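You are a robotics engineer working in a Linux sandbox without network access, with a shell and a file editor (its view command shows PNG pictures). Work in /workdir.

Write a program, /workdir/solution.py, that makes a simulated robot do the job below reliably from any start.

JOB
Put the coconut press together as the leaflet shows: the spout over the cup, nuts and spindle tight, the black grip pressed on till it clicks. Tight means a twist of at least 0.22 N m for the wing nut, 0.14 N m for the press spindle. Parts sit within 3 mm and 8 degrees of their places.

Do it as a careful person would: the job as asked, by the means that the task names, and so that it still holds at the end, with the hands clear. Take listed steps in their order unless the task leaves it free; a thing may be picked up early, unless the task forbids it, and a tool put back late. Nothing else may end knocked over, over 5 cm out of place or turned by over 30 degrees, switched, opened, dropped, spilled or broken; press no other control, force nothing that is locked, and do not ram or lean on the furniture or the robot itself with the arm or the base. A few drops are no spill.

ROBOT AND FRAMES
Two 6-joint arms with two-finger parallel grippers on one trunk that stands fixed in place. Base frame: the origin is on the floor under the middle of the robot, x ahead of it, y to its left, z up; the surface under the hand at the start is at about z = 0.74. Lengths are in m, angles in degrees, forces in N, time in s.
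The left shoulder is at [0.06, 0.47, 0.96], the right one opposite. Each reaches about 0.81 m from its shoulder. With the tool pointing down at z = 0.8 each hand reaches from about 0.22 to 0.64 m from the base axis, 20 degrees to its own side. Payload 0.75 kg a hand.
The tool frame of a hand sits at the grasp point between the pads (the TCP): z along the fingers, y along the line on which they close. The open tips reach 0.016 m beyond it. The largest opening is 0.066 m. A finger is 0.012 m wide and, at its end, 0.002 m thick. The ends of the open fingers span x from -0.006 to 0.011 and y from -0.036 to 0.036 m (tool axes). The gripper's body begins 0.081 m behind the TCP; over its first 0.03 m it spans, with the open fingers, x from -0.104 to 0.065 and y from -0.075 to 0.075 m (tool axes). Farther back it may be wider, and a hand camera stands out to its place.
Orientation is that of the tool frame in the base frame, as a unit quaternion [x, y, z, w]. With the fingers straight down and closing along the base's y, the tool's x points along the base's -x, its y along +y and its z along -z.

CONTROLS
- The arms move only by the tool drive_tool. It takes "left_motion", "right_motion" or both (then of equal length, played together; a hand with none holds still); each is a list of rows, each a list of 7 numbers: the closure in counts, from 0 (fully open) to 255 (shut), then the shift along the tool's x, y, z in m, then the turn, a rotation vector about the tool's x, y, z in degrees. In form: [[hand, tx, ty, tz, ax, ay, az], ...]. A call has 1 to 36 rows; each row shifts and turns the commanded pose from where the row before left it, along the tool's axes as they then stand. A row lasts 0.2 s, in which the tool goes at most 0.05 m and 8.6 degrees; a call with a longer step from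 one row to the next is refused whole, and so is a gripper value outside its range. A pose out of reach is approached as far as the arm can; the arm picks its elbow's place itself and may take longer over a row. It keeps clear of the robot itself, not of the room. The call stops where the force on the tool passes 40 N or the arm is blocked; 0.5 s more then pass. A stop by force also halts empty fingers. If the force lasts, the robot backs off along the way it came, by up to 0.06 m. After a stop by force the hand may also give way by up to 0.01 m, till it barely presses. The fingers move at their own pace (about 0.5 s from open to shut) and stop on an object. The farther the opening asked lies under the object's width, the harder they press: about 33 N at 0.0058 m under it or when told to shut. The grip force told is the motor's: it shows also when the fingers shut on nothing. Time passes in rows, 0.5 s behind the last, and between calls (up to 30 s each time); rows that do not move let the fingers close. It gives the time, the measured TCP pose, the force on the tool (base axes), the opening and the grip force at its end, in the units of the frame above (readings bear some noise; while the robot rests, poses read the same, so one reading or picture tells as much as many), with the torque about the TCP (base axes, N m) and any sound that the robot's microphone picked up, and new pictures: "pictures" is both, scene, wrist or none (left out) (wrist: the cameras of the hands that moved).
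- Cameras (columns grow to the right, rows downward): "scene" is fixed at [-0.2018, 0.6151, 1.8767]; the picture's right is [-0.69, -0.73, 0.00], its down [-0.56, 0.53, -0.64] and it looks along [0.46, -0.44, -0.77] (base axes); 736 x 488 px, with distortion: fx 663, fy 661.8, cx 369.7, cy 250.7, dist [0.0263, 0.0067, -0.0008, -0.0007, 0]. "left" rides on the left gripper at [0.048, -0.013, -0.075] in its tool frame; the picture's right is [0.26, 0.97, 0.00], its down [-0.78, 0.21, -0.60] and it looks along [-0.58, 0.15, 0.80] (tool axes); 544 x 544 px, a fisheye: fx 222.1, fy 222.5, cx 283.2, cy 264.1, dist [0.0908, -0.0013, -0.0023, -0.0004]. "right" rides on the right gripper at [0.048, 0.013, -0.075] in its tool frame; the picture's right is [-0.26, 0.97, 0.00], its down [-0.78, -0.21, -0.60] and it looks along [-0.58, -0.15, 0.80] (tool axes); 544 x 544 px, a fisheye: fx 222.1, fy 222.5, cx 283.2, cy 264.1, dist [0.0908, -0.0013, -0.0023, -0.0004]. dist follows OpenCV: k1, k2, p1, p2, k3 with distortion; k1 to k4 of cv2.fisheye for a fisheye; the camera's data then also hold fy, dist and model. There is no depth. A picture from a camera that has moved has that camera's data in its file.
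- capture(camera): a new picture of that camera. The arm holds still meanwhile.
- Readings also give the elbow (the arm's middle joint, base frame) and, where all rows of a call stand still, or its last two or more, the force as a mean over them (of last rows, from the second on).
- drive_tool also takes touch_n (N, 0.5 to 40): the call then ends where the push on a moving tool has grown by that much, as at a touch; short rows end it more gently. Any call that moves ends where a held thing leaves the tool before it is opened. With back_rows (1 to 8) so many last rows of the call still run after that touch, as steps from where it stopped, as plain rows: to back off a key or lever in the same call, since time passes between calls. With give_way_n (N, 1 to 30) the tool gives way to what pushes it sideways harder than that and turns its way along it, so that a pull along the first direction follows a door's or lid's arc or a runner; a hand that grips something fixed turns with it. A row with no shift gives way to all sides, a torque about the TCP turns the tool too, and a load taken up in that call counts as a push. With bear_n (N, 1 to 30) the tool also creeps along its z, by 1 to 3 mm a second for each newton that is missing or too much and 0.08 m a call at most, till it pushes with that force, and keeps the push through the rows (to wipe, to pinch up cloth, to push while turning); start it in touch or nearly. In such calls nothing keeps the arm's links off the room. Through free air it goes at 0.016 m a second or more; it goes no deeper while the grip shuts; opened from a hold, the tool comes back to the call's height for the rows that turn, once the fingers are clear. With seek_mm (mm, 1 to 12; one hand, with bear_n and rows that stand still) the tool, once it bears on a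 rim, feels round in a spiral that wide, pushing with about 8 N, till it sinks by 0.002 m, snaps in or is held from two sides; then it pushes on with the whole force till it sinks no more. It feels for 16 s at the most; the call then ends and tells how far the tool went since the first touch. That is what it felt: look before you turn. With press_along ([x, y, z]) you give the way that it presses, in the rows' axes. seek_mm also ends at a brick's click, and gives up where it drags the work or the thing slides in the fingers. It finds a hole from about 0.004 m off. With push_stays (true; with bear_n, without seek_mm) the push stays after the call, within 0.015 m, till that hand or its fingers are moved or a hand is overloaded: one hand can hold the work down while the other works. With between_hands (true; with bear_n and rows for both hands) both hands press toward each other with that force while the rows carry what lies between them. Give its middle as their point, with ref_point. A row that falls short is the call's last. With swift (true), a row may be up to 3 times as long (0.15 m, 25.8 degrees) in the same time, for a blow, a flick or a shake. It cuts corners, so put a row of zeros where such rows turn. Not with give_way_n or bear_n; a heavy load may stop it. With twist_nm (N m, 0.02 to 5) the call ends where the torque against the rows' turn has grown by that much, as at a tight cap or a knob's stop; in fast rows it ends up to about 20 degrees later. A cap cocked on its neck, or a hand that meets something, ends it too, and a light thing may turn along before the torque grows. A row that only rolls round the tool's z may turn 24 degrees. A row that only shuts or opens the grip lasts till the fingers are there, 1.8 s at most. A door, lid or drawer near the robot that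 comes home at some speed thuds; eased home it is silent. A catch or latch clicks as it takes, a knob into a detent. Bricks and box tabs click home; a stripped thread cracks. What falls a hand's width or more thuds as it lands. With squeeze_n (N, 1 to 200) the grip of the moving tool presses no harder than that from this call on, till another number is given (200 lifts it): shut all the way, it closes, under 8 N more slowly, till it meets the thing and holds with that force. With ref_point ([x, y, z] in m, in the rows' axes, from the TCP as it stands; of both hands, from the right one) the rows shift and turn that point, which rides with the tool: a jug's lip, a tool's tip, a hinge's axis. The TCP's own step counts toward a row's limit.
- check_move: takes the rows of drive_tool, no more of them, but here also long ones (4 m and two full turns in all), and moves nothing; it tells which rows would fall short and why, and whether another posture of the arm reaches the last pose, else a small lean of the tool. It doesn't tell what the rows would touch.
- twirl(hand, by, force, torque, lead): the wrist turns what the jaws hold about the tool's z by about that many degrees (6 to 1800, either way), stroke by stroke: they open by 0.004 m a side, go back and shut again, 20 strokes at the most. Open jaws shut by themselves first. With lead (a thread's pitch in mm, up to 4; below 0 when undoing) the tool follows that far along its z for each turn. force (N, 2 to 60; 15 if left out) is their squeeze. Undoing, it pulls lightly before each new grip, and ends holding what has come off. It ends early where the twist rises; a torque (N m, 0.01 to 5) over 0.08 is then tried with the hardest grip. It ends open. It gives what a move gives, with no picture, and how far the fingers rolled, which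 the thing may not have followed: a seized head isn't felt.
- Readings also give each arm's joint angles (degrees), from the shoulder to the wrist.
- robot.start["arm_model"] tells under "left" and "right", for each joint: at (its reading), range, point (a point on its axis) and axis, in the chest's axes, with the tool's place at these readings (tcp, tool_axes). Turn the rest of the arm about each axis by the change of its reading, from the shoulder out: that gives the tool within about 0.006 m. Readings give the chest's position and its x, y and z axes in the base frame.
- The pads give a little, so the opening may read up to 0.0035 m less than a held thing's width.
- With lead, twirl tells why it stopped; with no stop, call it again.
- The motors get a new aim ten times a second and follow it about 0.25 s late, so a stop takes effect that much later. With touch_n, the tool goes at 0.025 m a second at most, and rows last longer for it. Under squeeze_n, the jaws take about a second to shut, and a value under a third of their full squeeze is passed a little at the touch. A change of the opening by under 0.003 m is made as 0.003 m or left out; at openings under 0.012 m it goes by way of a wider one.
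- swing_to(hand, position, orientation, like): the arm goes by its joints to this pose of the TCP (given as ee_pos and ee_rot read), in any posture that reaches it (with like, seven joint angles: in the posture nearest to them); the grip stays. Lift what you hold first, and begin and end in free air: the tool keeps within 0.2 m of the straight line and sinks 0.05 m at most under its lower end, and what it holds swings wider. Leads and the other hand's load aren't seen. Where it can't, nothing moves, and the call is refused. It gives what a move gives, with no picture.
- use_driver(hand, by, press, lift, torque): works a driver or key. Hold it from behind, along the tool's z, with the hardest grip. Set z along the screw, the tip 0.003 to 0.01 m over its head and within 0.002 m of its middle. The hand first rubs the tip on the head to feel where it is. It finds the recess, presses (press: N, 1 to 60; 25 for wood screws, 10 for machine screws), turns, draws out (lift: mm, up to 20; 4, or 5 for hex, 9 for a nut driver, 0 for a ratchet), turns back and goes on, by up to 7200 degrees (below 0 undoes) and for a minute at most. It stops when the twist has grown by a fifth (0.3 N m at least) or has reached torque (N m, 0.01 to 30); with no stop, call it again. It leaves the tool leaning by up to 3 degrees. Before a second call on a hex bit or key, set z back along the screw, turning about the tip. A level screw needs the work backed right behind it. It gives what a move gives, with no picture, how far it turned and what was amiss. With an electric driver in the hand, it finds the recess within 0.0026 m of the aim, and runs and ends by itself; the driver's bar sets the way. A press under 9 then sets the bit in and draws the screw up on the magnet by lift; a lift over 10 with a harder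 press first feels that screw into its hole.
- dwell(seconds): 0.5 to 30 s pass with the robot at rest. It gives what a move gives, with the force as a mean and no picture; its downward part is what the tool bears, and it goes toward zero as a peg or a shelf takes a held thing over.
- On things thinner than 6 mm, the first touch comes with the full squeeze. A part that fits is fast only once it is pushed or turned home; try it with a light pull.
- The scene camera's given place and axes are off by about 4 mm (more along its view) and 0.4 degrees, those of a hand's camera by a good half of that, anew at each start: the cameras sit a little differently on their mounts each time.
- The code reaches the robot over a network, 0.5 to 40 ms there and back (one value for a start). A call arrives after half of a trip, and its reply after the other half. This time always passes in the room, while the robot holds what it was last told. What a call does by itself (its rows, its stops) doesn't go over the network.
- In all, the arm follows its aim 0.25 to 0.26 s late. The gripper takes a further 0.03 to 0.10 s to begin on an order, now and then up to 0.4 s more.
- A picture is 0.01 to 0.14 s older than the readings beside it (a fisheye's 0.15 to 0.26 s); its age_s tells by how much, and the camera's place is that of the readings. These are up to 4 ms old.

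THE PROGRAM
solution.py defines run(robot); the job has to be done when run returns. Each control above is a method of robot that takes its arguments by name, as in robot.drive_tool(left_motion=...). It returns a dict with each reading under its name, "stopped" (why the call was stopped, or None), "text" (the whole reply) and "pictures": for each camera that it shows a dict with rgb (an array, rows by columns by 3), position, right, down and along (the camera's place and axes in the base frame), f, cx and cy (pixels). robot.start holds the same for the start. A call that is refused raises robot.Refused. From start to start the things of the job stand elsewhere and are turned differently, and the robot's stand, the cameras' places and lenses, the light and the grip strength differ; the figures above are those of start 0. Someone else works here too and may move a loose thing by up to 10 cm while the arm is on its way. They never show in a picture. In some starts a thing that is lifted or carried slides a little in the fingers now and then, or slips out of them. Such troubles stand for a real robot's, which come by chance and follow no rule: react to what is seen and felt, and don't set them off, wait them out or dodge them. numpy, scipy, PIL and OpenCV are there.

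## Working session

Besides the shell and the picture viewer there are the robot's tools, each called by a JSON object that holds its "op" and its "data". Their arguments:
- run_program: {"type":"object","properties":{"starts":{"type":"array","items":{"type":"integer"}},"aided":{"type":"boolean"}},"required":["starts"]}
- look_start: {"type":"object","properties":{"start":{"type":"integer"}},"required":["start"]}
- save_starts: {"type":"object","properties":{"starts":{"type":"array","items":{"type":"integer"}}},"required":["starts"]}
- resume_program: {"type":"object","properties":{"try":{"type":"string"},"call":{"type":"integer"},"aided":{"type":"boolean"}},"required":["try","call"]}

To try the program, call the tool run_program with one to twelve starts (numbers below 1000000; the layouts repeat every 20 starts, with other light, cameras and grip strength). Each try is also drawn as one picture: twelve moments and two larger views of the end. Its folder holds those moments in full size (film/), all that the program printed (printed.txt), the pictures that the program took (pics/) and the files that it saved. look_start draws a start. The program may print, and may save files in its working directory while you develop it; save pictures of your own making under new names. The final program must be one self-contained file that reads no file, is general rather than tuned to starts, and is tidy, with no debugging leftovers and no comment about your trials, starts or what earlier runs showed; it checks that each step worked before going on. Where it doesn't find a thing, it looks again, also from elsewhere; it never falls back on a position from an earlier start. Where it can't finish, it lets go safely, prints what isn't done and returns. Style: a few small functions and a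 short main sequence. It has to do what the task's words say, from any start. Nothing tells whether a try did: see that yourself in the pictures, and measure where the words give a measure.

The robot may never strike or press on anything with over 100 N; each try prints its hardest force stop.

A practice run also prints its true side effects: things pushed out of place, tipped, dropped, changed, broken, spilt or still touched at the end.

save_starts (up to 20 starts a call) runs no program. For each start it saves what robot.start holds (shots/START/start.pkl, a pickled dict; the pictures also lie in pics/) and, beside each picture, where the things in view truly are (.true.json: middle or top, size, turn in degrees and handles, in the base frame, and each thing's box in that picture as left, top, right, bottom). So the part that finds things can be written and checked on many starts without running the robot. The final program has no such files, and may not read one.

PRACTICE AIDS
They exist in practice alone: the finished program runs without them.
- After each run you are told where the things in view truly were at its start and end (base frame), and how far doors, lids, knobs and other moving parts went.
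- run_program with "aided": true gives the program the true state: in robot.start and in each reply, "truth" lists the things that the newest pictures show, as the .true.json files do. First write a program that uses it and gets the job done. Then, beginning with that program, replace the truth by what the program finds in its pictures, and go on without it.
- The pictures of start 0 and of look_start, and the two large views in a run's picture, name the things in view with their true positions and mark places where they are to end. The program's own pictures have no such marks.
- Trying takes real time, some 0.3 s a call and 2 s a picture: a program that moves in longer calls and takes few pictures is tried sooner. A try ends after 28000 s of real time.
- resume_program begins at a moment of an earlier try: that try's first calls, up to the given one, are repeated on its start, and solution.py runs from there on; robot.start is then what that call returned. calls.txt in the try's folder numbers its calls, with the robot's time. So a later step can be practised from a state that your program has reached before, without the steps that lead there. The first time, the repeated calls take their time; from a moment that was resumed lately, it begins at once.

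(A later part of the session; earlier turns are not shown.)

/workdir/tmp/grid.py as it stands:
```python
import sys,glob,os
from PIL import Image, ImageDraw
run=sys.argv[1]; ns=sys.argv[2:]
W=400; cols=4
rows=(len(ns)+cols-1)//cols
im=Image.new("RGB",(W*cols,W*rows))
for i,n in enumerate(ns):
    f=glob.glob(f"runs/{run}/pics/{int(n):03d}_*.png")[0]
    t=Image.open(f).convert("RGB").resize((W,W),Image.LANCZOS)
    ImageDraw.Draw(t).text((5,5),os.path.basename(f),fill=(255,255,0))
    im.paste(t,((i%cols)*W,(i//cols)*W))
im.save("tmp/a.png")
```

{"op": "run_program", "data": {"starts": [119,120,121,122,123,124,125]}}

```text
start 119: the program ran to its end; ended at 1827 s after 981 calls; force stops 0; side effects: none; picture: runs/047_start119/film.png
truly, at the start (base frame, m): press frame middle [0.498, -0.072, 0.842], turned -28.0 degrees; milk cup middle [0.33, 0.16, 0.764], turned -93.0 degrees; milk strainer middle [0.346, 0.275, 0.755], turned -93.0 degrees; drip pan middle [0.513, 0.269, 0.757], turned -93.0 degrees; press basket middle [0.535, 0.143, 0.778], turned -93.0 degrees; plunger middle [0.433, 0.152, 0.762], turned -93.0 degrees; post spacer middle [0.504, -0.282, 0.763], turned -91.0 degrees; post spacer middle [0.503, -0.337, 0.763], turned -91.0 degrees; cross bar middle [0.578, -0.368, 0.75], turned -91.0 degrees; thick washer middle [0.434, -0.281, 0.757], turned -91.0 degrees; thick washer middle [0.433, -0.336, 0.757], turned -91.0 degrees; wing nut middle [0.359, -0.284, 0.754], turned -91.0 degrees; wing nut middle [0.358, -0.356, 0.754], turned -91.0 degrees; press spindle middle [0.502, -0.427, 0.776], turned -91.0 degrees; star grip middle [0.406, -0.435, 0.757], turned -91.0 degrees; fittings tray middle [0.468, -0.366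, 0.755], turned -91.0 degrees
truly, at the end (base frame, m): press frame middle [0.321, -0.04, 0.842], turned 174.0 degrees; milk cup middle [0.325, 0.013, 0.773], turned -144.0 degrees; milk strainer middle [0.325, 0.013, 0.792], turned -68.0 degrees; drip pan middle [0.319, -0.058, 0.819], turned 175.0 degrees; press basket middle [0.318, -0.071, 0.85], turned -173.0 degrees; plunger middle [0.318, -0.072, 0.882], turned 97.0 degrees; post spacer middle [0.392, -0.078, 0.895], turned -97.0 degrees; post spacer middle [0.243, -0.062, 0.895], turned -112.0 degrees; cross bar middle [0.317, -0.07, 0.922], turned 174.0 degrees; thick washer middle [0.392, -0.077, 0.931], turned -157.0 degrees; thick washer middle [0.243, -0.063, 0.931], turned -157.0 degrees; wing nut middle [0.243, -0.063, 0.944], turned -63.0 degrees; wing nut middle [0.392, -0.077, 0.944], turned -78.0 degrees; press spindle middle [0.317, -0.07, 0.934], turned -37.0 degrees; star grip middle [0.317, -0.07, 0.968], turned -37.0 degrees; fittings tray middle [0.464, -0.367, 0.755], turned -91.0 degrees
The press is put together.

start 120: the program ran to its end; ended at 1824 s after 961 calls; force stops 0; side effects: none; picture: runs/047_start120/film.png
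truly, at the start (base frame, m): press frame middle [0.437, -0.037, 0.842], turned -169.0 degrees; milk cup middle [0.344, 0.246, 0.764], turned -87.0 degrees; milk strainer middle [0.349, 0.362, 0.755], turned -87.0 degrees; drip pan middle [0.516, 0.371, 0.757], turned -87.0 degrees; press basket middle [0.549, 0.249, 0.778], turned -87.0 degrees; plunger middle [0.447, 0.248, 0.762], turned -87.0 degrees; post spacer middle [0.486, -0.232, 0.763], turned -87.0 degrees; post spacer middle [0.488, -0.287, 0.763], turned -87.0 degrees; cross bar middle [0.565, -0.313, 0.75], turned -87.0 degrees; thick washer middle [0.416, -0.235, 0.757], turned -87.0 degrees; thick washer middle [0.418, -0.29, 0.757], turned -87.0 degrees; wing nut middle [0.341, -0.243, 0.754], turned -87.0 degrees; wing nut middle [0.344, -0.315, 0.754], turned -87.0 degrees; press spindle middle [0.492, -0.377, 0.776], turned -87.0 degrees; star grip middle [0.398, -0.391, 0.757], turned -87.0 degrees; basket tray middle [0.446, 0.316, 0.748], turned -87.0 degrees
truly, at the end (base frame, m): press frame middle [0.347, -0.029, 0.842], turned 149.0 degrees; milk strainer middle [0.373, 0.018, 0.792], turned -108.0 degrees; drip pan middle [0.339, -0.044, 0.819], turned 149.0 degrees; press basket middle [0.332, -0.054, 0.85], turned 138.0 degrees; plunger middle [0.332, -0.054, 0.882], turned 31.0 degrees; post spacer middle [0.396, -0.093, 0.895], turned -103.0 degrees; post spacer middle [0.267, -0.016, 0.895], turned -61.0 degrees; cross bar middle [0.331, -0.054, 0.922], turned 149.0 degrees; thick washer middle [0.268, -0.015, 0.931], turned 1.0 degrees; thick washer middle [0.396, -0.093, 0.931], turned -180.0 degrees; wing nut middle [0.396, -0.093, 0.944], turned -81.0 degrees; wing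 nut middle [0.267, -0.016, 0.944], turned -42.0 degrees; press spindle middle [0.331, -0.054, 0.934], turned -29.0 degrees; star grip middle [0.331, -0.054, 0.968], turned -90.0 degrees; fittings tray middle [0.453, -0.319, 0.755], turned -87.0 degrees; basket tray middle [0.446, 0.316, 0.748], turned -87.0 degrees
Starting over: the right hand was stopped: stopped in row 8 (right hand): the held thing left the tool; the commanded pose is now the measured one
The press is put together.

start 121: the program ran to its end; ended at 1754 s after 917 calls; force stops 0; side effects: none; picture: runs/047_start121/film.png
truly, at the start (base frame, m): press frame middle [0.381, -0.081, 0.842], turned 153.0 degrees; milk cup middle [0.316, 0.187, 0.764], turned -91.0 degrees; milk strainer middle [0.329, 0.301, 0.755], turned -91.0 degrees; drip pan middle [0.496, 0.299, 0.757], turned -91.0 degrees; press basket middle [0.521, 0.175, 0.778], turned -91.0 degrees; plunger middle [0.419, 0.181, 0.762], turned -91.0 degrees; post spacer middle [0.445, -0.295, 0.763], turned -90.0 degrees; post spacer middle [0.445, -0.35, 0.763], turned -90.0 degrees; cross bar middle [0.52, -0.38, 0.75], turned -90.0 degrees; thick washer middle [0.375, -0.295, 0.757], turned -90.0 degrees; thick washer middle [0.375, -0.35, 0.757], turned -90.0 degrees; wing nut middle [0.3, -0.3, 0.754], turned -90.0 degrees; wing nut middle [0.3, -0.372, 0.754], turned -90.0 degrees; press spindle middle [0.445, -0.44, 0.776], turned -90.0 degrees; star grip middle [0.35, -0.45, 0.757], turned -90.0 degrees; fittings tray middle [0.41, -0.38, 0.755], turned -90.0 degrees
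truly, at the end (base frame, m): press frame middle [0.305, -0.04, 0.842], turned 172.0 degrees; milk cup middle [0.313, 0.012, 0.773], turned -149.0 degrees; milk strainer middle [0.312, 0.011, 0.792], turned -40.0 degrees; drip pan middle [0.302, -0.056, 0.819], turned 172.0 degrees; press basket middle [0.301, -0.069, 0.85], turned 151.0 degrees; plunger middle [0.3, -0.068, 0.882], turned 35.0 degrees; post spacer middle [0.375, -0.08, 0.895], turned -38.0 degrees; post spacer middle [0.227, -0.059, 0.895], turned -38.0 degrees; cross bar middle [0.3, -0.069, 0.922], turned -8.0 degrees; thick washer middle [0.227, -0.059, 0.931], turned -158.0 degrees; thick washer middle [0.375, -0.08, 0.931], turned -158.0 degrees; wing nut middle [0.375, -0.08, 0.944], turned 101.0 degrees; wing nut middle [0.226, -0.059, 0.944], turned -48.0 degrees; press spindle middle [0.3, -0.069, 0.934], turned -42.0 degrees; star grip middle [0.3, -0.069, 0.968], turned -98.0 degrees; fittings tray middle [0.409, -0.381, 0.755], turned -90.0 degrees
The press is put together.

start 122: the program ran to its end; ended at 1934 s after 1056 calls; force stops 0; side effects: none; picture: runs/047_start122/film.png
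truly, at the start (base frame, m): press frame middle [0.495, -0.079, 0.842], turned -21.0 degrees; milk cup middle [0.352, 0.203, 0.764], turned -89.0 degrees; milk strainer middle [0.361, 0.318, 0.755], turned -89.0 degrees; drip pan middle [0.528, 0.321, 0.757], turned -89.0 degrees; press basket middle [0.557, 0.198, 0.778], turned -89.0 degrees; plunger middle [0.455, 0.201, 0.762], turned -89.0 degrees; post spacer middle [0.489, -0.272, 0.763], turned -89.0 degrees; post spacer middle [0.49, -0.327, 0.763], turned -89.0 degrees; cross bar middle [0.566, -0.356, 0.75], turned -89.0 degrees; thick washer middle [0.419, -0.273, 0.757], turned -89.0 degrees; thick washer middle [0.42, -0.328, 0.757], turned -89.0 degrees; wing nut middle [0.344, -0.28, 0.754], turned -89.0 degrees; wing nut middle [0.345, -0.352, 0.754], turned -89.0 degrees; press spindle middle [0.492, -0.417, 0.776], turned -89.0 degrees; star grip middle [0.397, -0.429, 0.757], turned -89.0 degrees; basket tray middle [0.456, 0.269, 0.748], turned -89.0 degrees
truly, at the end (base frame, m): press frame middle [0.364, -0.029, 0.842], turned 155.0 degrees; milk cup middle [0.385, 0.019, 0.773], turned 5.0 degrees; milk strainer middle [0.386, 0.019, 0.792], turned -103.0 degrees; drip pan middle [0.356, -0.044, 0.819], turned 156.0 degrees; press basket middle [0.351, -0.055, 0.85], turned -174.0 degrees; plunger middle [0.352, -0.056, 0.882], turned -10.0 degrees; post spacer middle [0.419, -0.087, 0.895], turned -69.0 degrees; post spacer middle [0.283, -0.025, 0.895], turned -24.0 degrees; cross bar middle [0.35, -0.055, 0.922], turned 155.0 degrees; thick washer middle [0.283, -0.025, 0.931], turned -175.0 degrees; thick washer middle [0.419, -0.088, 0.931], turned -175.0 degrees; wing nut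 middle [0.419, -0.087, 0.944], turned -65.0 degrees; wing nut middle [0.283, -0.025, 0.944], turned -50.0 degrees; press spindle middle [0.35, -0.055, 0.934], turned -40.0 degrees; star grip middle [0.35, -0.055, 0.968], turned -99.0 degrees; fittings tray middle [0.453, -0.358, 0.755], turned -89.0 degrees
Starting over: the strainer is no longer where it was
The press is put together.

start 123: the program ran to its end; ended at 225 s after 118 calls; force stops 0; side effects: none; picture: runs/047_start123/film.png
truly, at the start (base frame, m): press frame middle [0.46, 0.016, 0.842], turned -172.0 degrees; milk cup middle [0.343, 0.263, 0.764], turned -95.0 degrees; milk strainer middle [0.364, 0.376, 0.755], turned -95.0 degrees; drip pan middle [0.531, 0.362, 0.757], turned -95.0 degrees; press basket middle [0.547, 0.236, 0.778], turned -95.0 degrees; plunger middle [0.446, 0.25, 0.762], turned -95.0 degrees; post spacer middle [0.501, -0.178, 0.763], turned -89.0 degrees; post spacer middle [0.502, -0.233, 0.763], turned -89.0 degrees; cross bar middle [0.577, -0.262, 0.75], turned -89.0 degrees; thick washer middle [0.431, -0.179, 0.757], turned -89.0 degrees; thick washer middle [0.432, -0.234, 0.757], turned -89.0 degrees; wing nut middle [0.356, -0.186, 0.754], turned -89.0 degrees; wing nut middle [0.357, -0.257, 0.754], turned -89.0 degrees; press spindle middle [0.503, -0.323, 0.776], turned -89.0 degrees; star grip middle [0.408, -0.335, 0.757], turned -89.0 degrees; fittings tray middle [0.467, -0.264, 0.755], turned -89.0 degrees
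truly, at the end (base frame, m): press frame middle [0.318, -0.015, 0.842], turned -178.0 degrees; milk cup middle [0.316, 0.037, 0.773], turned -154.0 degrees; milk strainer middle [0.334, 0.213, 0.763], turned -74.0 degrees; drip pan middle [0.531, 0.362, 0.757], turned -95.0 degrees; press basket middle [0.547, 0.236, 0.778], turned -95.0 degrees; plunger middle [0.446, 0.25, 0.762], turned -95.0 degrees; post spacer middle [0.501, -0.178, 0.763], turned -89.0 degrees; post spacer middle [0.502, -0.233, 0.763], turned -89.0 degrees; cross bar middle [0.577, -0.262, 0.75], turned -89.0 degrees; thick washer middle [0.431, -0.179, 0.757], turned -89.0 degrees; thick washer middle [0.432, -0.234, 0.757], turned -89.0 degrees; wing nut middle [0.356, -0.186, 0.754], turned -89.0 degrees; wing nut middle [0.357, -0.257, 0.754], turned -89.0 degrees; press spindle middle [0.503, -0.323, 0.776], turned -89.0 degrees; star grip middle [0.408, -0.335, 0.757], turned -89.0 degrees; basket tray middle [0.454, 0.317, 0.748], turned -95.0 degrees
Starting over: the left hand was stopped: stopped in row 11 (left hand): the held thing left the tool; the commanded pose is now the measured one
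Stopped: the strainer is not to be seen. Not finished: cup, strainer, drip pan, basket, plunger; spacers, cross bar, washers; wing nuts; spindle, star grip.

start 124: the program ran to its end; ended at 1954 s after 1057 calls; force stops 0; side effects: none; picture: runs/047_start124/film.png
truly, at the start (base frame, m): press frame middle [0.506, -0.003, 0.842], turned -165.0 degrees; milk cup middle [0.335, 0.281, 0.764], turned -94.0 degrees; milk strainer middle [0.353, 0.395, 0.755], turned -94.0 degrees; drip pan middle [0.52, 0.384, 0.757], turned -94.0 degrees; press basket middle [0.539, 0.258, 0.778], turned -94.0 degrees; plunger middle [0.437, 0.27, 0.762], turned -94.0 degrees; post spacer middle [0.507, -0.187, 0.763], turned -89.0 degrees; post spacer middle [0.508, -0.242, 0.763], turned -89.0 degrees; cross bar middle [0.584, -0.27, 0.75], turned -89.0 degrees; thick washer middle [0.437, -0.188, 0.757], turned -89.0 degrees; thick washer middle [0.438, -0.243, 0.757], turned -89.0 degrees; wing nut middle [0.362, -0.195, 0.754], turned -89.0 degrees; wing nut middle [0.364, -0.267, 0.754], turned -89.0 degrees; press spindle middle [0.51, -0.332, 0.776], turned -89.0 degrees; star grip middle [0.415, -0.344, 0.757], turned -89.0 degrees; fittings tray middle [0.474, -0.272, 0.755], turned -89.0 degrees
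truly, at the end (base frame, m): press frame middle [0.333, -0.023, 0.842], turned 178.0 degrees; milk cup middle [0.335, 0.03, 0.773], turned 144.0 degrees; milk strainer middle [0.336, 0.029, 0.792], turned -81.0 degrees; drip pan middle [0.332, -0.041, 0.819], turned 177.0 degrees; press basket middle [0.331, -0.054, 0.85], turned 144.0 degrees; plunger middle [0.332, -0.054, 0.882], turned 25.0 degrees; post spacer middle [0.407, -0.057, 0.895], turned 120.0 degrees; post spacer middle [0.257, -0.051, 0.895], turned -21.0 degrees; cross bar middle [0.331, -0.052, 0.922], turned 178.0 degrees; thick washer middle [0.256, -0.049, 0.931], turned -151.0 degrees; thick washer middle [0.406, -0.055, 0.931], turned 30.0 degrees; wing nut middle [0.257, -0.05, 0.944], turned -60.0 degrees; wing nut middle [0.407, -0.056, 0.944], turned -59.0 degrees; press spindle middle [0.331, -0.052, 0.934], turned -30.0 degrees; basket tray middle [0.444, 0.338, 0.748], turned -94.0 degrees; fittings tray middle [0.471, -0.274, 0.755], turned -88.0 degrees
The press is put together.

start 125: the program ran to its end; ended at 1776 s after 938 calls; force stops 0; side effects: none; picture: runs/047_start125/film.png
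truly, at the start (base frame, m): press frame middle [0.512, -0.136, 0.842], turned 60.0 degrees; milk cup middle [0.319, 0.122, 0.764], turned -90.0 degrees; milk strainer middle [0.33, 0.237, 0.755], turned -90.0 degrees; drip pan middle [0.497, 0.237, 0.757], turned -90.0 degrees; press basket middle [0.524, 0.113, 0.778], turned -90.0 degrees; plunger middle [0.422, 0.118, 0.762], turned -90.0 degrees; post spacer middle [0.492, -0.362, 0.763], turned -84.0 degrees; post spacer middle [0.497, -0.417, 0.763], turned -84.0 degrees; cross bar middle [0.575, -0.44, 0.75], turned -84.0 degrees; thick washer middle [0.422, -0.369, 0.757], turned -84.0 degrees; thick washer middle [0.427, -0.424, 0.757], turned -84.0 degrees; wing nut middle [0.348, -0.382, 0.754], turned -84.0 degrees; wing nut middle [0.355, -0.453, 0.754], turned -84.0 degrees; press spindle middle [0.506, -0.507, 0.776], turned -84.0 degrees; star grip middle [0.412, -0.526, 0.757], turned -84.0 degrees; fittings tray middle [0.465, -0.45, 0.755], turned -84.0 degrees
truly, at the end (base frame, m): press frame middle [0.315, -0.057, 0.842], turned -178.0 degrees; milk strainer middle [0.313, -0.004, 0.792], turned -49.0 degrees; drip pan middle [0.316, -0.075, 0.819], turned -177.0 degrees; press basket middle [0.317, -0.088, 0.85], turned -163.0 degrees; plunger middle [0.317, -0.088, 0.882], turned -14.0 degrees; post spacer middle [0.391, -0.085, 0.895], turned -143.0 degrees; cross bar middle [0.315, -0.087, 0.922], turned 2.0 degrees; thick washer middle [0.392, -0.085, 0.931], turned -128.0 degrees; thick washer middle [0.241, -0.089, 0.931], turned -44.0 degrees; wing nut middle [0.241, -0.089, 0.944], turned -55.0 degrees; wing nut middle [0.391, -0.084, 0.944], turned -84.0 degrees; press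 spindle middle [0.315, -0.087, 0.934], turned -37.0 degrees; star grip middle [0.315, -0.087, 0.968], turned -43.0 degrees; fittings tray middle [0.464, -0.45, 0.755], turned -84.0 degrees; basket tray middle [0.425, 0.186, 0.748], turned -90.0 degrees
The press is put together.
```

```bash
cd /workdir; ls runs/047_start123/pics/*png | sed 's/.*\///' | tr '\n' ' '; echo; sed -n '90,118p' runs/047_start123/calls.txt | tr '\n' ';'; python3 tmp/grid.py 047_start123 $(ls runs/047_start123/pics/*left.png | sed 's/.*\///; s/_.*//' | tail -8)
```

```text
000_left.png 000_right.png 000_scene.png 005_left.png 007_right.png 010_right.png 013_right.png 017_right.png 034_right.png 038_right.png 055_right.png 061_left.png 066_left.png 071_left.png 074_left.png 082_left.png 086_left.png 089_left.png 091_left.png 103_left.png 106_left.png 113_left.png 115_left.png 123_left.png 131_left.png 135_left.png 138_left.png 140_left.png 143_left.png 
90 157.6 s drive_tool;91 159.0 s drive_tool;92 160.3 s drive_tool;93 161.7 s drive_tool;94 163.2 s drive_tool;95 164.5 s drive_tool;96 166.6 s drive_tool;97 167.4 s drive_tool;98 169.7 s drive_tool;99 172.3 s drive_tool;100 173.4 s drive_tool;101 175.5 s drive_tool;102 177.1 s drive_tool;103 181.2 s drive_tool;104 181.9 s drive_tool;105 187.6 s drive_tool;106 189.2 s drive_tool;107 189.9 s drive_tool;108 197.2 s drive_tool;109 197.9 s drive_tool;110 205.0 s drive_tool;111 205.8 s drive_tool;112 213.6 s drive_tool;113 214.3 s drive_tool;114 215.4 s drive_tool;115 217.0 s drive_tool;116 223.3 s drive_tool;117 224.2 s drive_tool;118 225.3 s drive_tool;
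```

View /workdir/tmp/a.png

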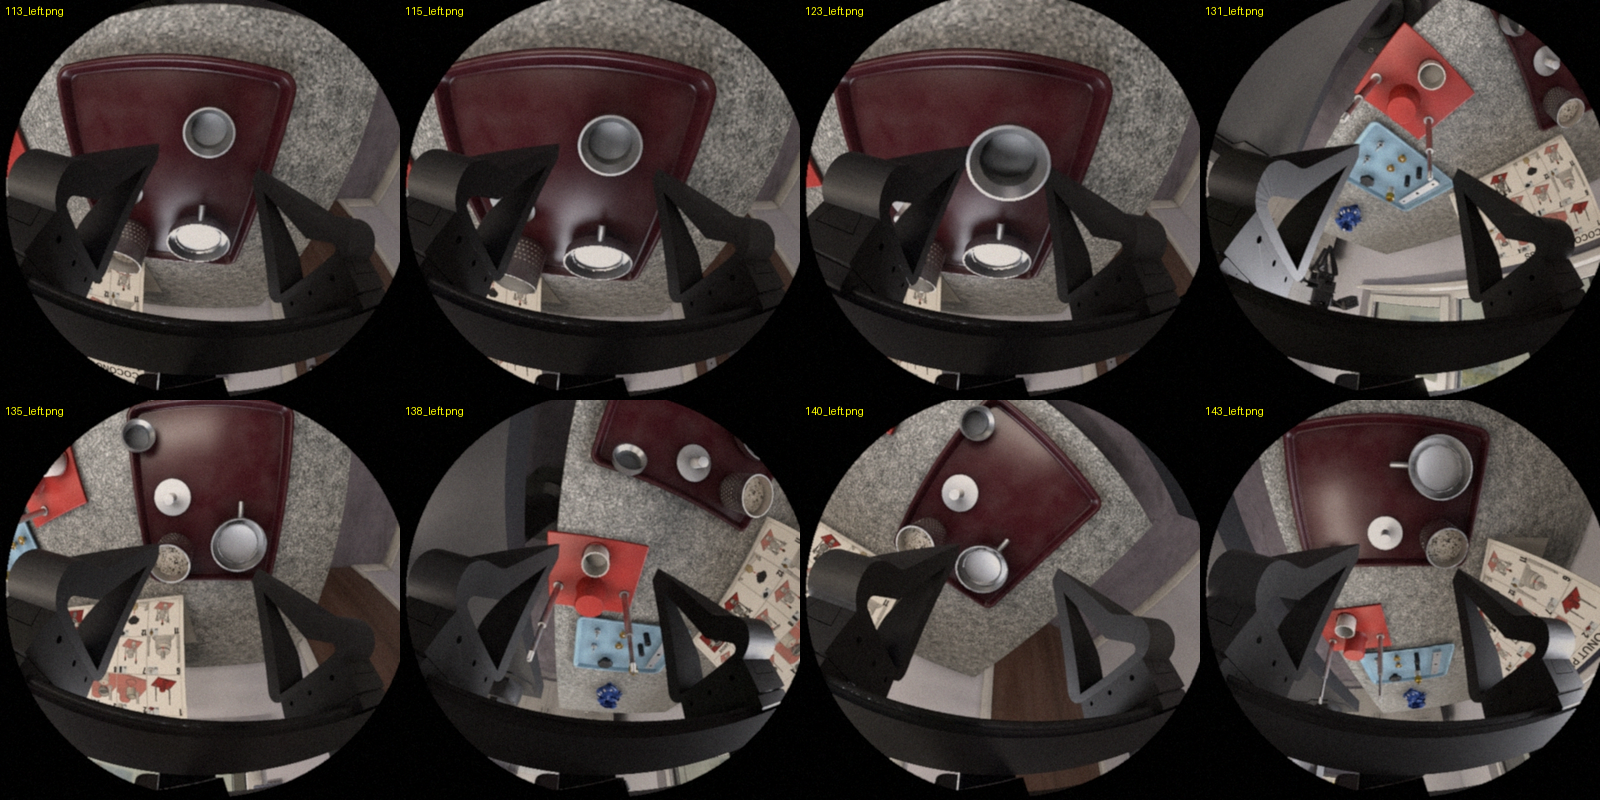

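View /workdir/runs/047_start123/film.png

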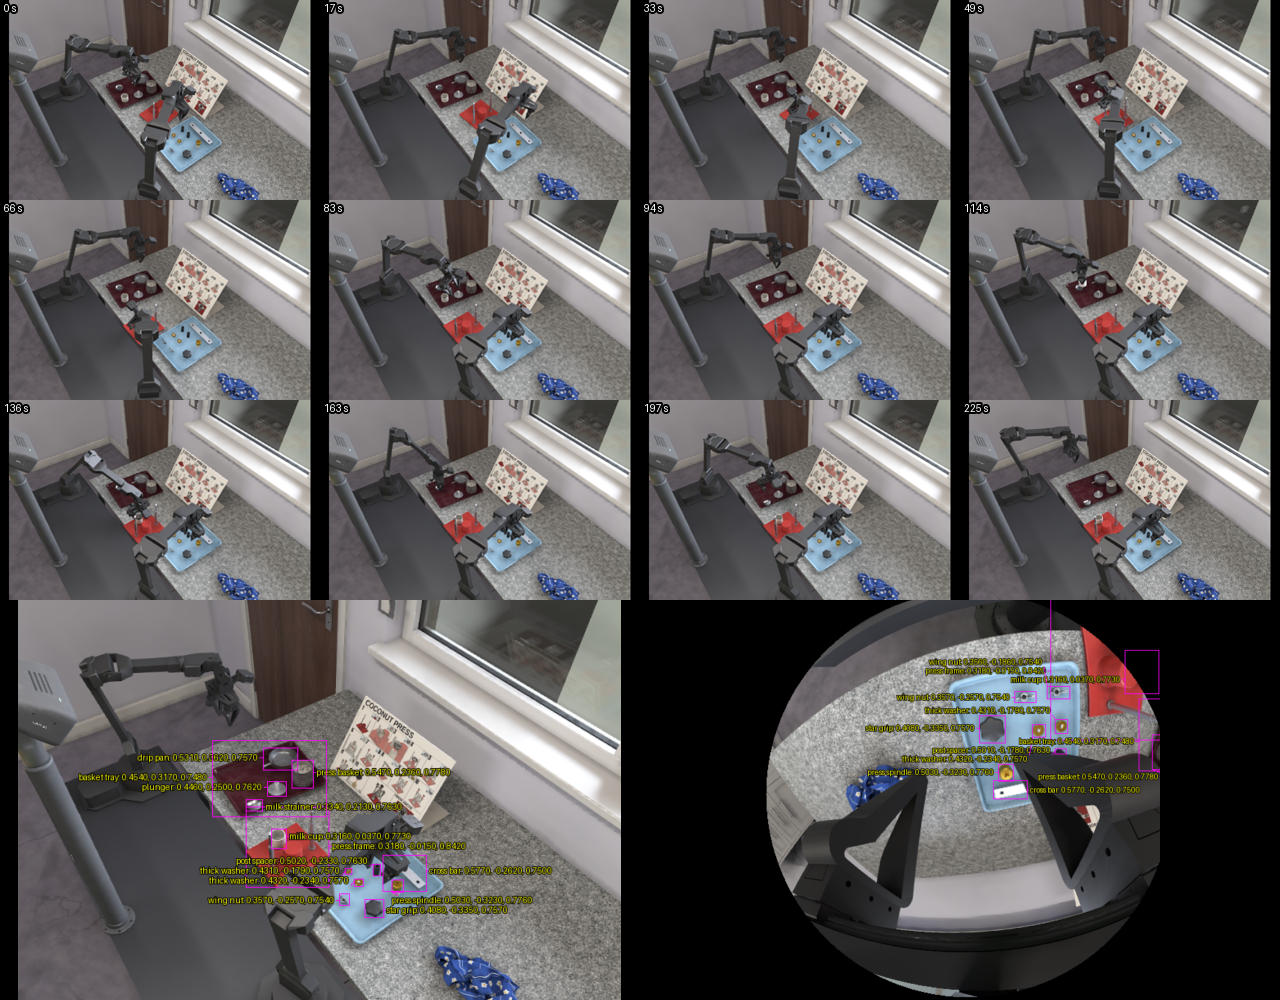

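```bash
cd /workdir && sed -n 38,420p p/b_vision.py
```

```text
        return out.reshape((-1,) + image.shape[2:])[:count].reshape(shape + image.shape[2:])


# An edge's kind says what is greater on its inner side than on its outer side.
LIGHT, DARK, RED, UNRED, BLUE, UNBLUE, ANY = range(7)


def along_line(a, b, count):
    return a + np.outer((np.arange(count) + 0.5) / count, b - a)


def hull_hides(eye, rays, last, faces):
    """Which rays from eye enter a convex solid before the share last of their length."""
    rate = rays @ faces[:, :3].T
    t = -(faces[:, :3] @ eye + faces[:, 3] + 5e-5) / rate
    enter, leave = np.where(rate < 0, t, -np.inf).max(1), np.where(rate >= 0, t, np.inf).min(1)
    return (enter < leave) & (enter < last) & (leave > 0)


def band_hides(eye, rays, last, x, y, r0, z0, r1, z1):
    """Which rays from eye cross a flat or conical ring before the share last of their length."""
    e, (dx, dy, dz) = eye - [x, y, 0], rays.T
    if z0 == z1:
        t = (z0 - e[2]) / dz
        r = np.hypot(e[0] + t * dx, e[1] + t * dy)
        return (t > 0) & (t < last) & (r >= min(r0, r1)) & (r < max(r0, r1) - 1e-5)
    slope = (r1 - r0) / (z1 - z0)
    r = r0 - 2e-5 + slope * (e[2] - z0)
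    a, b = dx ** 2 + dy ** 2 - (slope * dz) ** 2, rays[:, :2] @ e[:2] - r * slope * dz
    t = (np.outer([-1, 1], np.sqrt(b * b - a * (e[:2] @ e[:2] - r * r))) - b) / a
    z = e[2] + t * dz
    return np.any((t > 0) & (t < last) & (z > min(z0, z1)) & (z < max(z0, z1)), 0)


class Shape:
    """A rigid thing as edges to look for and solids that hide what lies behind them."""

    stance, spout = np.eye(4), None

    def __init__(self, step=0.003):
        self.step = step
        self.fixed, self.creases, self.tubes, self.walls = [], [], [], []
        self.bands, self.hulls = [], []

    def line(self, a, b, kind, weight=1.0, facing=None):
        """A straight edge; seen from above, its inner side is on the left of the way from a to b."""
        a, b = np.array(a, float), np.array(b, float)
        n = max(2, int(norm(b - a) / self.step))
        self.fixed.append((along_line(a, b, n), np.tile(unit(b - a), (n, 1)), kind, weight, facing))
        return self

    def circle(self, r, z, kind, weight=1.0, at=(0, 0), facing=None):
        """A level circle; with facing, only its side toward the camera (1) or away from it (-1) counts."""
        n = max(16, int(2 * np.pi * r / self.step))
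        a = (np.arange(n) + 0.5) * 2 * np.pi / n
        out = np.c_[np.cos(a), np.sin(a), 0 * a]
        self.fixed.append((out * r + [at[0], at[1], z], np.cross(Z, out), kind, weight, facing))
        return self

    def wall(self, r0, z0, r1, z1, kind, weight=1.0, at=(0, 0)):
        """The two outlines of an upright round wall."""
        self.walls.append((np.array([at[0], at[1], 0.0]), r0, z0, r1, z1, kind, weight))
        return self

    def lathe(self, profile, at=(0, 0)):
        """A round solid, given by radii and heights."""
        self.bands += [(at[0], at[1], *a, *b) for a, b in zip(profile, profile[1:])]
        return self

    def box(self, low, high):
        return self.hull([(x, y, z) for x in (low[0], high[0]) for y in (low[1], high[1]) for z in (low[2], high[2])])

    def hull(self, corners, kind=None, pairs=()):
        """A convex solid; the edges between the given pairs of corners count where they are its outline."""
        corners = np.array(corners, float)
        self.hulls.append(ConvexHull(corners).equations)
        for i, j in pairs:
            n = max(2, int(norm(corners[j] - corners[i]) / self.step))
            self.creases.append((along_line(corners[i], corners[j], n), corners, kind))
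        return self

    def edges(self, eye):
        """Points, tangents, kinds and weights of the edges, for a camera at eye."""
        out = []
        for P, T, kind, weight, facing in self.fixed:
            keep = np.ones(len(P), bool)
            if facing is not None:
                keep = np.sum(unit(eye - P) * np.cross(T, Z), 1) * facing > (0.05 if facing > 0 else -0.05)
            out.append((P[keep], T[keep], kind, weight))
        for P, corners, kind in self.creases:
            way = unit(P[-1] - P[0])
            side = (corners - P[0]) @ unit(np.cross(way, eye - P[0]))
            if side.max() < 1e-4 or side.min() > -1e-4:
                out.append((P, np.tile(way * -np.sign(side.sum()), (len(P), 1)), kind, 1))
        for P, T, r, kind, weight in self.tubes:
            out.append((P + r * unit(np.cross(T, eye - P)), T, kind, weight))
        for wall in self.walls:
            out += self._outlines(eye, *wall)
        points, tangents, kinds, weights = zip(*out)
        counts = [len(P) for P in points]
        return np.vstack(points), np.vstack(tangents), np.repeat(kinds, counts), np.repeat(np.float64(weights), counts)

    def _outlines(self, eye, centre, r0, z0, r1, z1, kind, weight):
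        e, slope = eye - centre, (r1 - r0) / (z1 - z0)
        cos = (r0 + slope * (e[2] - z0)) / (np.hypot(e[0], e[1]) + 1e-9)
        n = max(2, int((z1 - z0) / self.step))
        for side in (1, -1) if abs(cos) <= 0.8 else ():
            a = np.arctan2(e[1], e[0]) + side * np.arccos(cos)
            way = np.array([np.cos(a), np.sin(a), 0])
            low, high = centre + way * r0 + Z * z0, centre + way * r1 + Z * z1
            yield along_line(low, high, n), np.tile(side * unit(high - low), (n, 1)), kind, weight

    def skin(self, step=0.01):
        """Points spread over the round solids and along the fixed edges."""
        points = [P[::int(step / self.step)] for P, *_ in self.fixed]
        for x, y, r0, z0, r1, z1 in self.bands:
            for r, z in np.linspace((r0, z0), (r1, z1), int(np.hypot(r1 - r0, z1 - z0) / step) + 2):
                a = np.linspace(0, 2 * np.pi, int(2 * np.pi * r / step) + 4)[1:]
                points.append(np.c_[x + r * np.cos(a), y + r * np.sin(a), z + 0 * a])
        return np.vstack(points)

    def hides(self, eye, P, slack=0.002):
        """Which of the points P are hidden from eye by this thing."""
        rays, hidden = P - eye, np.zeros(len(P), bool)
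        last = 1 - slack / norm(rays, axis=1)
        with np.errstate(divide="ignore", invalid="ignore"):
            for faces in self.hulls:
                hidden |= hull_hides(eye, rays, last, faces)
            for band in self.bands:
                hidden |= band_hides(eye, rays, last, *band)
        return hidden


class Tipped:
    """The shape of a round thing with this profile (mm) that lies on its side; stance is its pose then."""

    step, spout = 0.002, None

    def __init__(self, profile, kind):
        profile = MM * np.array(profile)
        self.upright = Shape(self.step).lathe([(0, 0), *profile, (0, profile[-1, 1])]).circle(*profile[0], ANY)
        for low, high in zip(profile, profile[1:]):
            self.upright.circle(*high, ANY)
            if high[1] > low[1]:
                self.upright.wall(*low, *high, kind)
        radius, height = profile.max(0)
        self.stance = pose((0, height / 2, radius), turn(X * np.pi / 2))

    def edges(self, eye):
        P, tangent, kind, weight = self.upright.edges(apply(inv(self.stance), eye))
        return apply(self.stance, P), tangent @ self.stance[:3, :3].T, kind, weight

    def hides(self, eye, P):
        return self.upright.hides(apply(inv(self.stance), eye), apply(inv(self.stance), P))

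    def skin(self):
        return apply(self.stance, self.upright.skin())


def visible_edges(view, shape, T, others=()):
    """The edges of a thing at T (camera's axes) that show beside the other things, and what share of it they are."""
    eye = inv(T)[:3, 3]
    P, tangent, kind, weight = shape.edges(eye)
    Q, facing = apply(T, P), ~shape.hides(eye, P)
    keep = facing & view.inside(view.pixels(Q))
    for other, place in others:
        back = inv(place)
        keep &= ~other.hides(back[:3, 3], apply(back, Q))
    return P[keep], tangent[keep], kind[keep], weight[keep], keep.sum() / max(1, facing.sum())


def edge_lines(view, T, P, tangent):
    """Pixels, outward normals and lengths in pixels for each metre of edge points."""
    uv = view.pixels(apply(T, P))
    way = (view.pixels(apply(T, P + 1e-5 * tangent)) - uv) / 1e-5
    length = norm(way, axis=-1)
    return uv, np.stack([-way[..., 1], way[..., 0]], -1) / length[..., None], length


def contrast(view, uv, normal, kind):
    """How strongly the picture shows an edge of this kind at uv, relative to the light there."""
    a, b = view.at(view.layers, uv - 0.6 * normal), view.at(view.layers, uv + 0.6 * normal)
    d = a - b
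    choices = [d[..., 0], -d[..., 0], d[..., 1], -d[..., 1], d[..., 2], -d[..., 2],
               np.sqrt(d[..., 0] ** 2 + 0.3 * d[..., 1] ** 2 + 0.3 * d[..., 2] ** 2)]
    return np.choose(np.broadcast_to(kind, d.shape[:-1]), choices), (a[..., 0] + b[..., 0]) / 2


def edge_candidates(view, uv, normal, kind, reach):
    """For each edge point the offsets along its normal at which the picture has such an edge, and their worth."""
    offsets = np.arange(-reach - 1, reach + 1.01, 0.5)
    sideways = np.array([-1, 0, 1])[:, None] * np.c_[normal[:, 1], -normal[:, 0]][:, None, None]
    grid = uv[:, None, None] + offsets[:, None, None] * normal[:, None, None] + sideways
    c, lum = contrast(view, grid, normal[:, None, None], kind[:, None, None])
    c, lum = c.mean(2), lum.mean(2)
    left, mid, right = c[:, :-2], c[:, 1:-1], c[:, 2:]
    peak = (mid > left) & (mid >= right) & (mid > 1.5)
    strength = np.where(peak, mid / (lum[:, 1:-1] + 40), 0)
    place = offsets[1:-1] + 0.25 * (left - right) / np.minimum(left - 2 * mid + right, -1e-6)
    best = np.argsort(-strength, 1)[:, :max(2, int(reach / 2.5))]
    strength = np.take_along_axis(strength, best, 1)
    return np.where(strength > 0, np.take_along_axis(place, best, 1), 1e3), strength ** 2 / (strength ** 2 + 0.05 ** 2)


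class Fit:
    """The pose of a thing in the camera's axes, fitted to its edges near a guess."""

    def __init__(self, view, shape, guess, cov, others=(), riders=(), start=None):
        root = np.linalg.cholesky(cov)
        self.T, self.cov = guess if start is None else start, cov
        self.score = self.shown = self.size = 0.0
        for stage in range(0 if start is None else 1, 3):
            blockers = list(others) + [(s, self.T @ place) for s, place in riders]
            P, tangent, kind, weight, shown = visible_edges(view, shape, self.T, blockers)
            if len(P) < 8:
                return
            uv, normal, length = edge_lines(view, self.T, P, tangent)
            weight = weight * np.minimum(1, length * shape.step / 3)
            J = np.stack([np.sum((view.pixels(apply(nudge(self.T, d), P)) - uv) * normal, 1) / 1e-5
                          for d in 1e-5 * np.eye(6)], 1)
            A = J @ root
            now = np.linalg.solve(root, between(guess, self.T))
            wide = np.clip(2.5 * np.percentile(norm(A, axis=1), 80), 3, 45)
            span = wide if stage == 0 else min(wide, 7 - 2 * stage)
            offset, worth = edge_candidates(view, uv, normal, kind, np.ceil(span))
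            starts = self._starts(A, offset, worth, weight) if stage == 0 else np.zeros((1, 6))
            widths = [w for w in (8, 5, 3, 2, 1.5, 1, 0.8, 0.7, 0.7) if w <= max(1, span / 3)]
            step, match, hold = self._settle(A, offset, worth, weight, now, starts, widths)
            self.T = nudge(self.T, root @ step)
        self.score, self.shown, self.size = np.sum(weight * match) / weight.sum(), shown, weight.sum() / shown
        self.cov = root @ inv(np.eye(6) + A.T @ (hold[:, None] * A)) @ root.T

    def merit(self):
        """The score, lowered where only a part of the thing shows."""
        return self.score - 0.5 * (1 - self.shown) ** 2

    def support(self):
        """The merit, counting the more the more edges the shape has in the picture."""
        return (self.merit() - 0.12) * self.size

    @staticmethod
    def _starts(A, offset, worth, weight):
        """The most promising of many poses spread as widely as the guess is unsure."""
        tries = np.random.default_rng(0).normal(size=(3000, 6))
        tries[0] = 0
        some = slice(None, None, len(A) // 150 + 1)
        width = np.clip(0.3 * np.median(norm(A, axis=1)), 0.8, 4)
        miss = (offset[some] - (tries @ A[some].T)[..., None]).astype(np.float32)
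        score = (worth[some] * np.exp(-0.5 * (miss / width) ** 2)).max(2) @ weight[some]
        return tries[np.argsort(-score)[:24]]

    @staticmethod
    def _settle(A, offset, worth, weight, now, steps, widths):
        """Refines these steps by ever stricter least squares; gives the best, how its edges match and hold it."""
        trust = weight * min(1.0, 60 / weight.sum()) / 0.5 ** 2
        for width in widths:
            miss = offset - (steps @ A.T)[..., None]
            pull = worth / (1 + (miss / (1.5 * width)) ** 2) ** 2
            pick = pull.argmax(2)[..., None]
            match = np.take_along_axis(pull, pick, 2)[..., 0]
            aim = np.take_along_axis(np.broadcast_to(offset, miss.shape), pick, 2)[..., 0]
            hold = match * trust / max(1, width) ** 2
            H = np.einsum("kn,ni,nj->kij", hold, A, A, optimize=True) + np.eye(6)
            steps = np.linalg.solve(H, ((hold * aim) @ A - now)[..., None])[..., 0]
        best = np.argmax(match @ trust * 0.25 - 0.5 * np.sum((now + steps) ** 2, 1))
        return steps[best], match[best], hold[best]


def spout_turn(view, shape, T):
    """The turn that lays the spout of a thing at T (camera's axes) on the one streak beside its rim, or None."""
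    trials = turns(2 * DEG)
    colour = view.at(view.layers, view.pixels(np.array([apply(T @ trial, shape.spout[2:]) for trial in trials])))
    pale = sum(np.roll(colour[..., 0] - colour[..., 1], shift, 0) for shift in (-1, 0, 1)) / 3
    sides = np.array([np.roll(pale, shift, 0) for shift in (-4, 4)])
    streak = np.percentile(np.maximum(pale - sides.max(0), sides.min(0) - pale) / (colour[..., 0] + 40), 35, axis=1)
    rival = np.roll(streak, -streak.argmax())[8:-7].max()
    return trials[streak.argmax()] if streak.max() > max(0.1, 2 * rival) else None


def table_grid(xs, ys, z):
    return np.stack(np.meshgrid(xs, ys, [z], indexing="ij"), -1)[:, :, 0]


def edge_field(view, uv, kind):
    """The edges of a kind over a grid of pixels as complex numbers, and the power of their direction in them."""
    image = cv2.GaussianBlur(view.at(view.layers, uv), (0, 0), 0.7)
    dx, dy = np.gradient(image, axis=(0, 1))
    slope = (dx + 1j * dy) / (image[..., :1] + 40) * view.inside(uv)[..., None]
    if kind == ANY:
        return (slope ** 2).sum(2) / ((abs(slope) ** 2).sum(2) + 0.03 ** 2), 2
    return (-1) ** kind * slope[..., kind // 2] / np.hypot(abs(slope[..., kind // 2]), 0.03), 1


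def likely_places(view, camera, shape, foot, region, yaws, cell):
    """Scores and poses, the best first, at which the picture shows the upper edges of a shape standing at foot."""
    P, tangent, kind, weight = shape.edges(Z)
    shown = ~shape.hides(Z, P) & (abs(tangent[:, 2]) < 0.5)
    P, kind, weight = P[shown], kind[shown], weight[shown] / weight[shown].sum()
    spots, inward, levels = P @ [1, 1j, 0] / cell, tangent[shown] @ [1j, -1, 0], np.round(P[:, 2] / (3 * cell))
    rim = int(abs(spots).max()) + 2
    xs, ys = (np.arange(low - rim * cell, high + rim * cell, cell) for low, high in region)
    grid = table_grid(xs, ys, foot)
    score = np.zeros((len(yaws), len(xs) - 2 * rim, len(ys) - 2 * rim))
    for level, sort in set(zip(levels, kind)):
        here = (levels == level) & (kind == sort)
        field, power = edge_field(view, view.pixels(apply(inv(camera), grid + Z * P[here, 2].mean())), sort)
        for layer, spin in zip(score, np.exp(1j * np.array(yaws))):
            at, kernel = np.round(spots[here] * spin), np.zeros((2 * rim + 1,) * 2, complex)
            index = rim - at.real.astype(int), rim - at.imag.astype(int)
            np.add.at(kernel, index, weight[here] * np.conj(inward[here] * spin) ** power)
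            layer += fftconvolve(field, kernel, "valid").real
    peaks = np.argwhere(score == maximum_filter(score, (5, 7, 7), mode=("wrap", "nearest", "nearest")))
    peaks = peaks[np.argsort(-score[tuple(peaks.T)])]
    return [(score[k, i, j], flat(xs[i + rim], ys[j + rim], foot, yaws[k])) for k, i, j in peaks[:20]]
```

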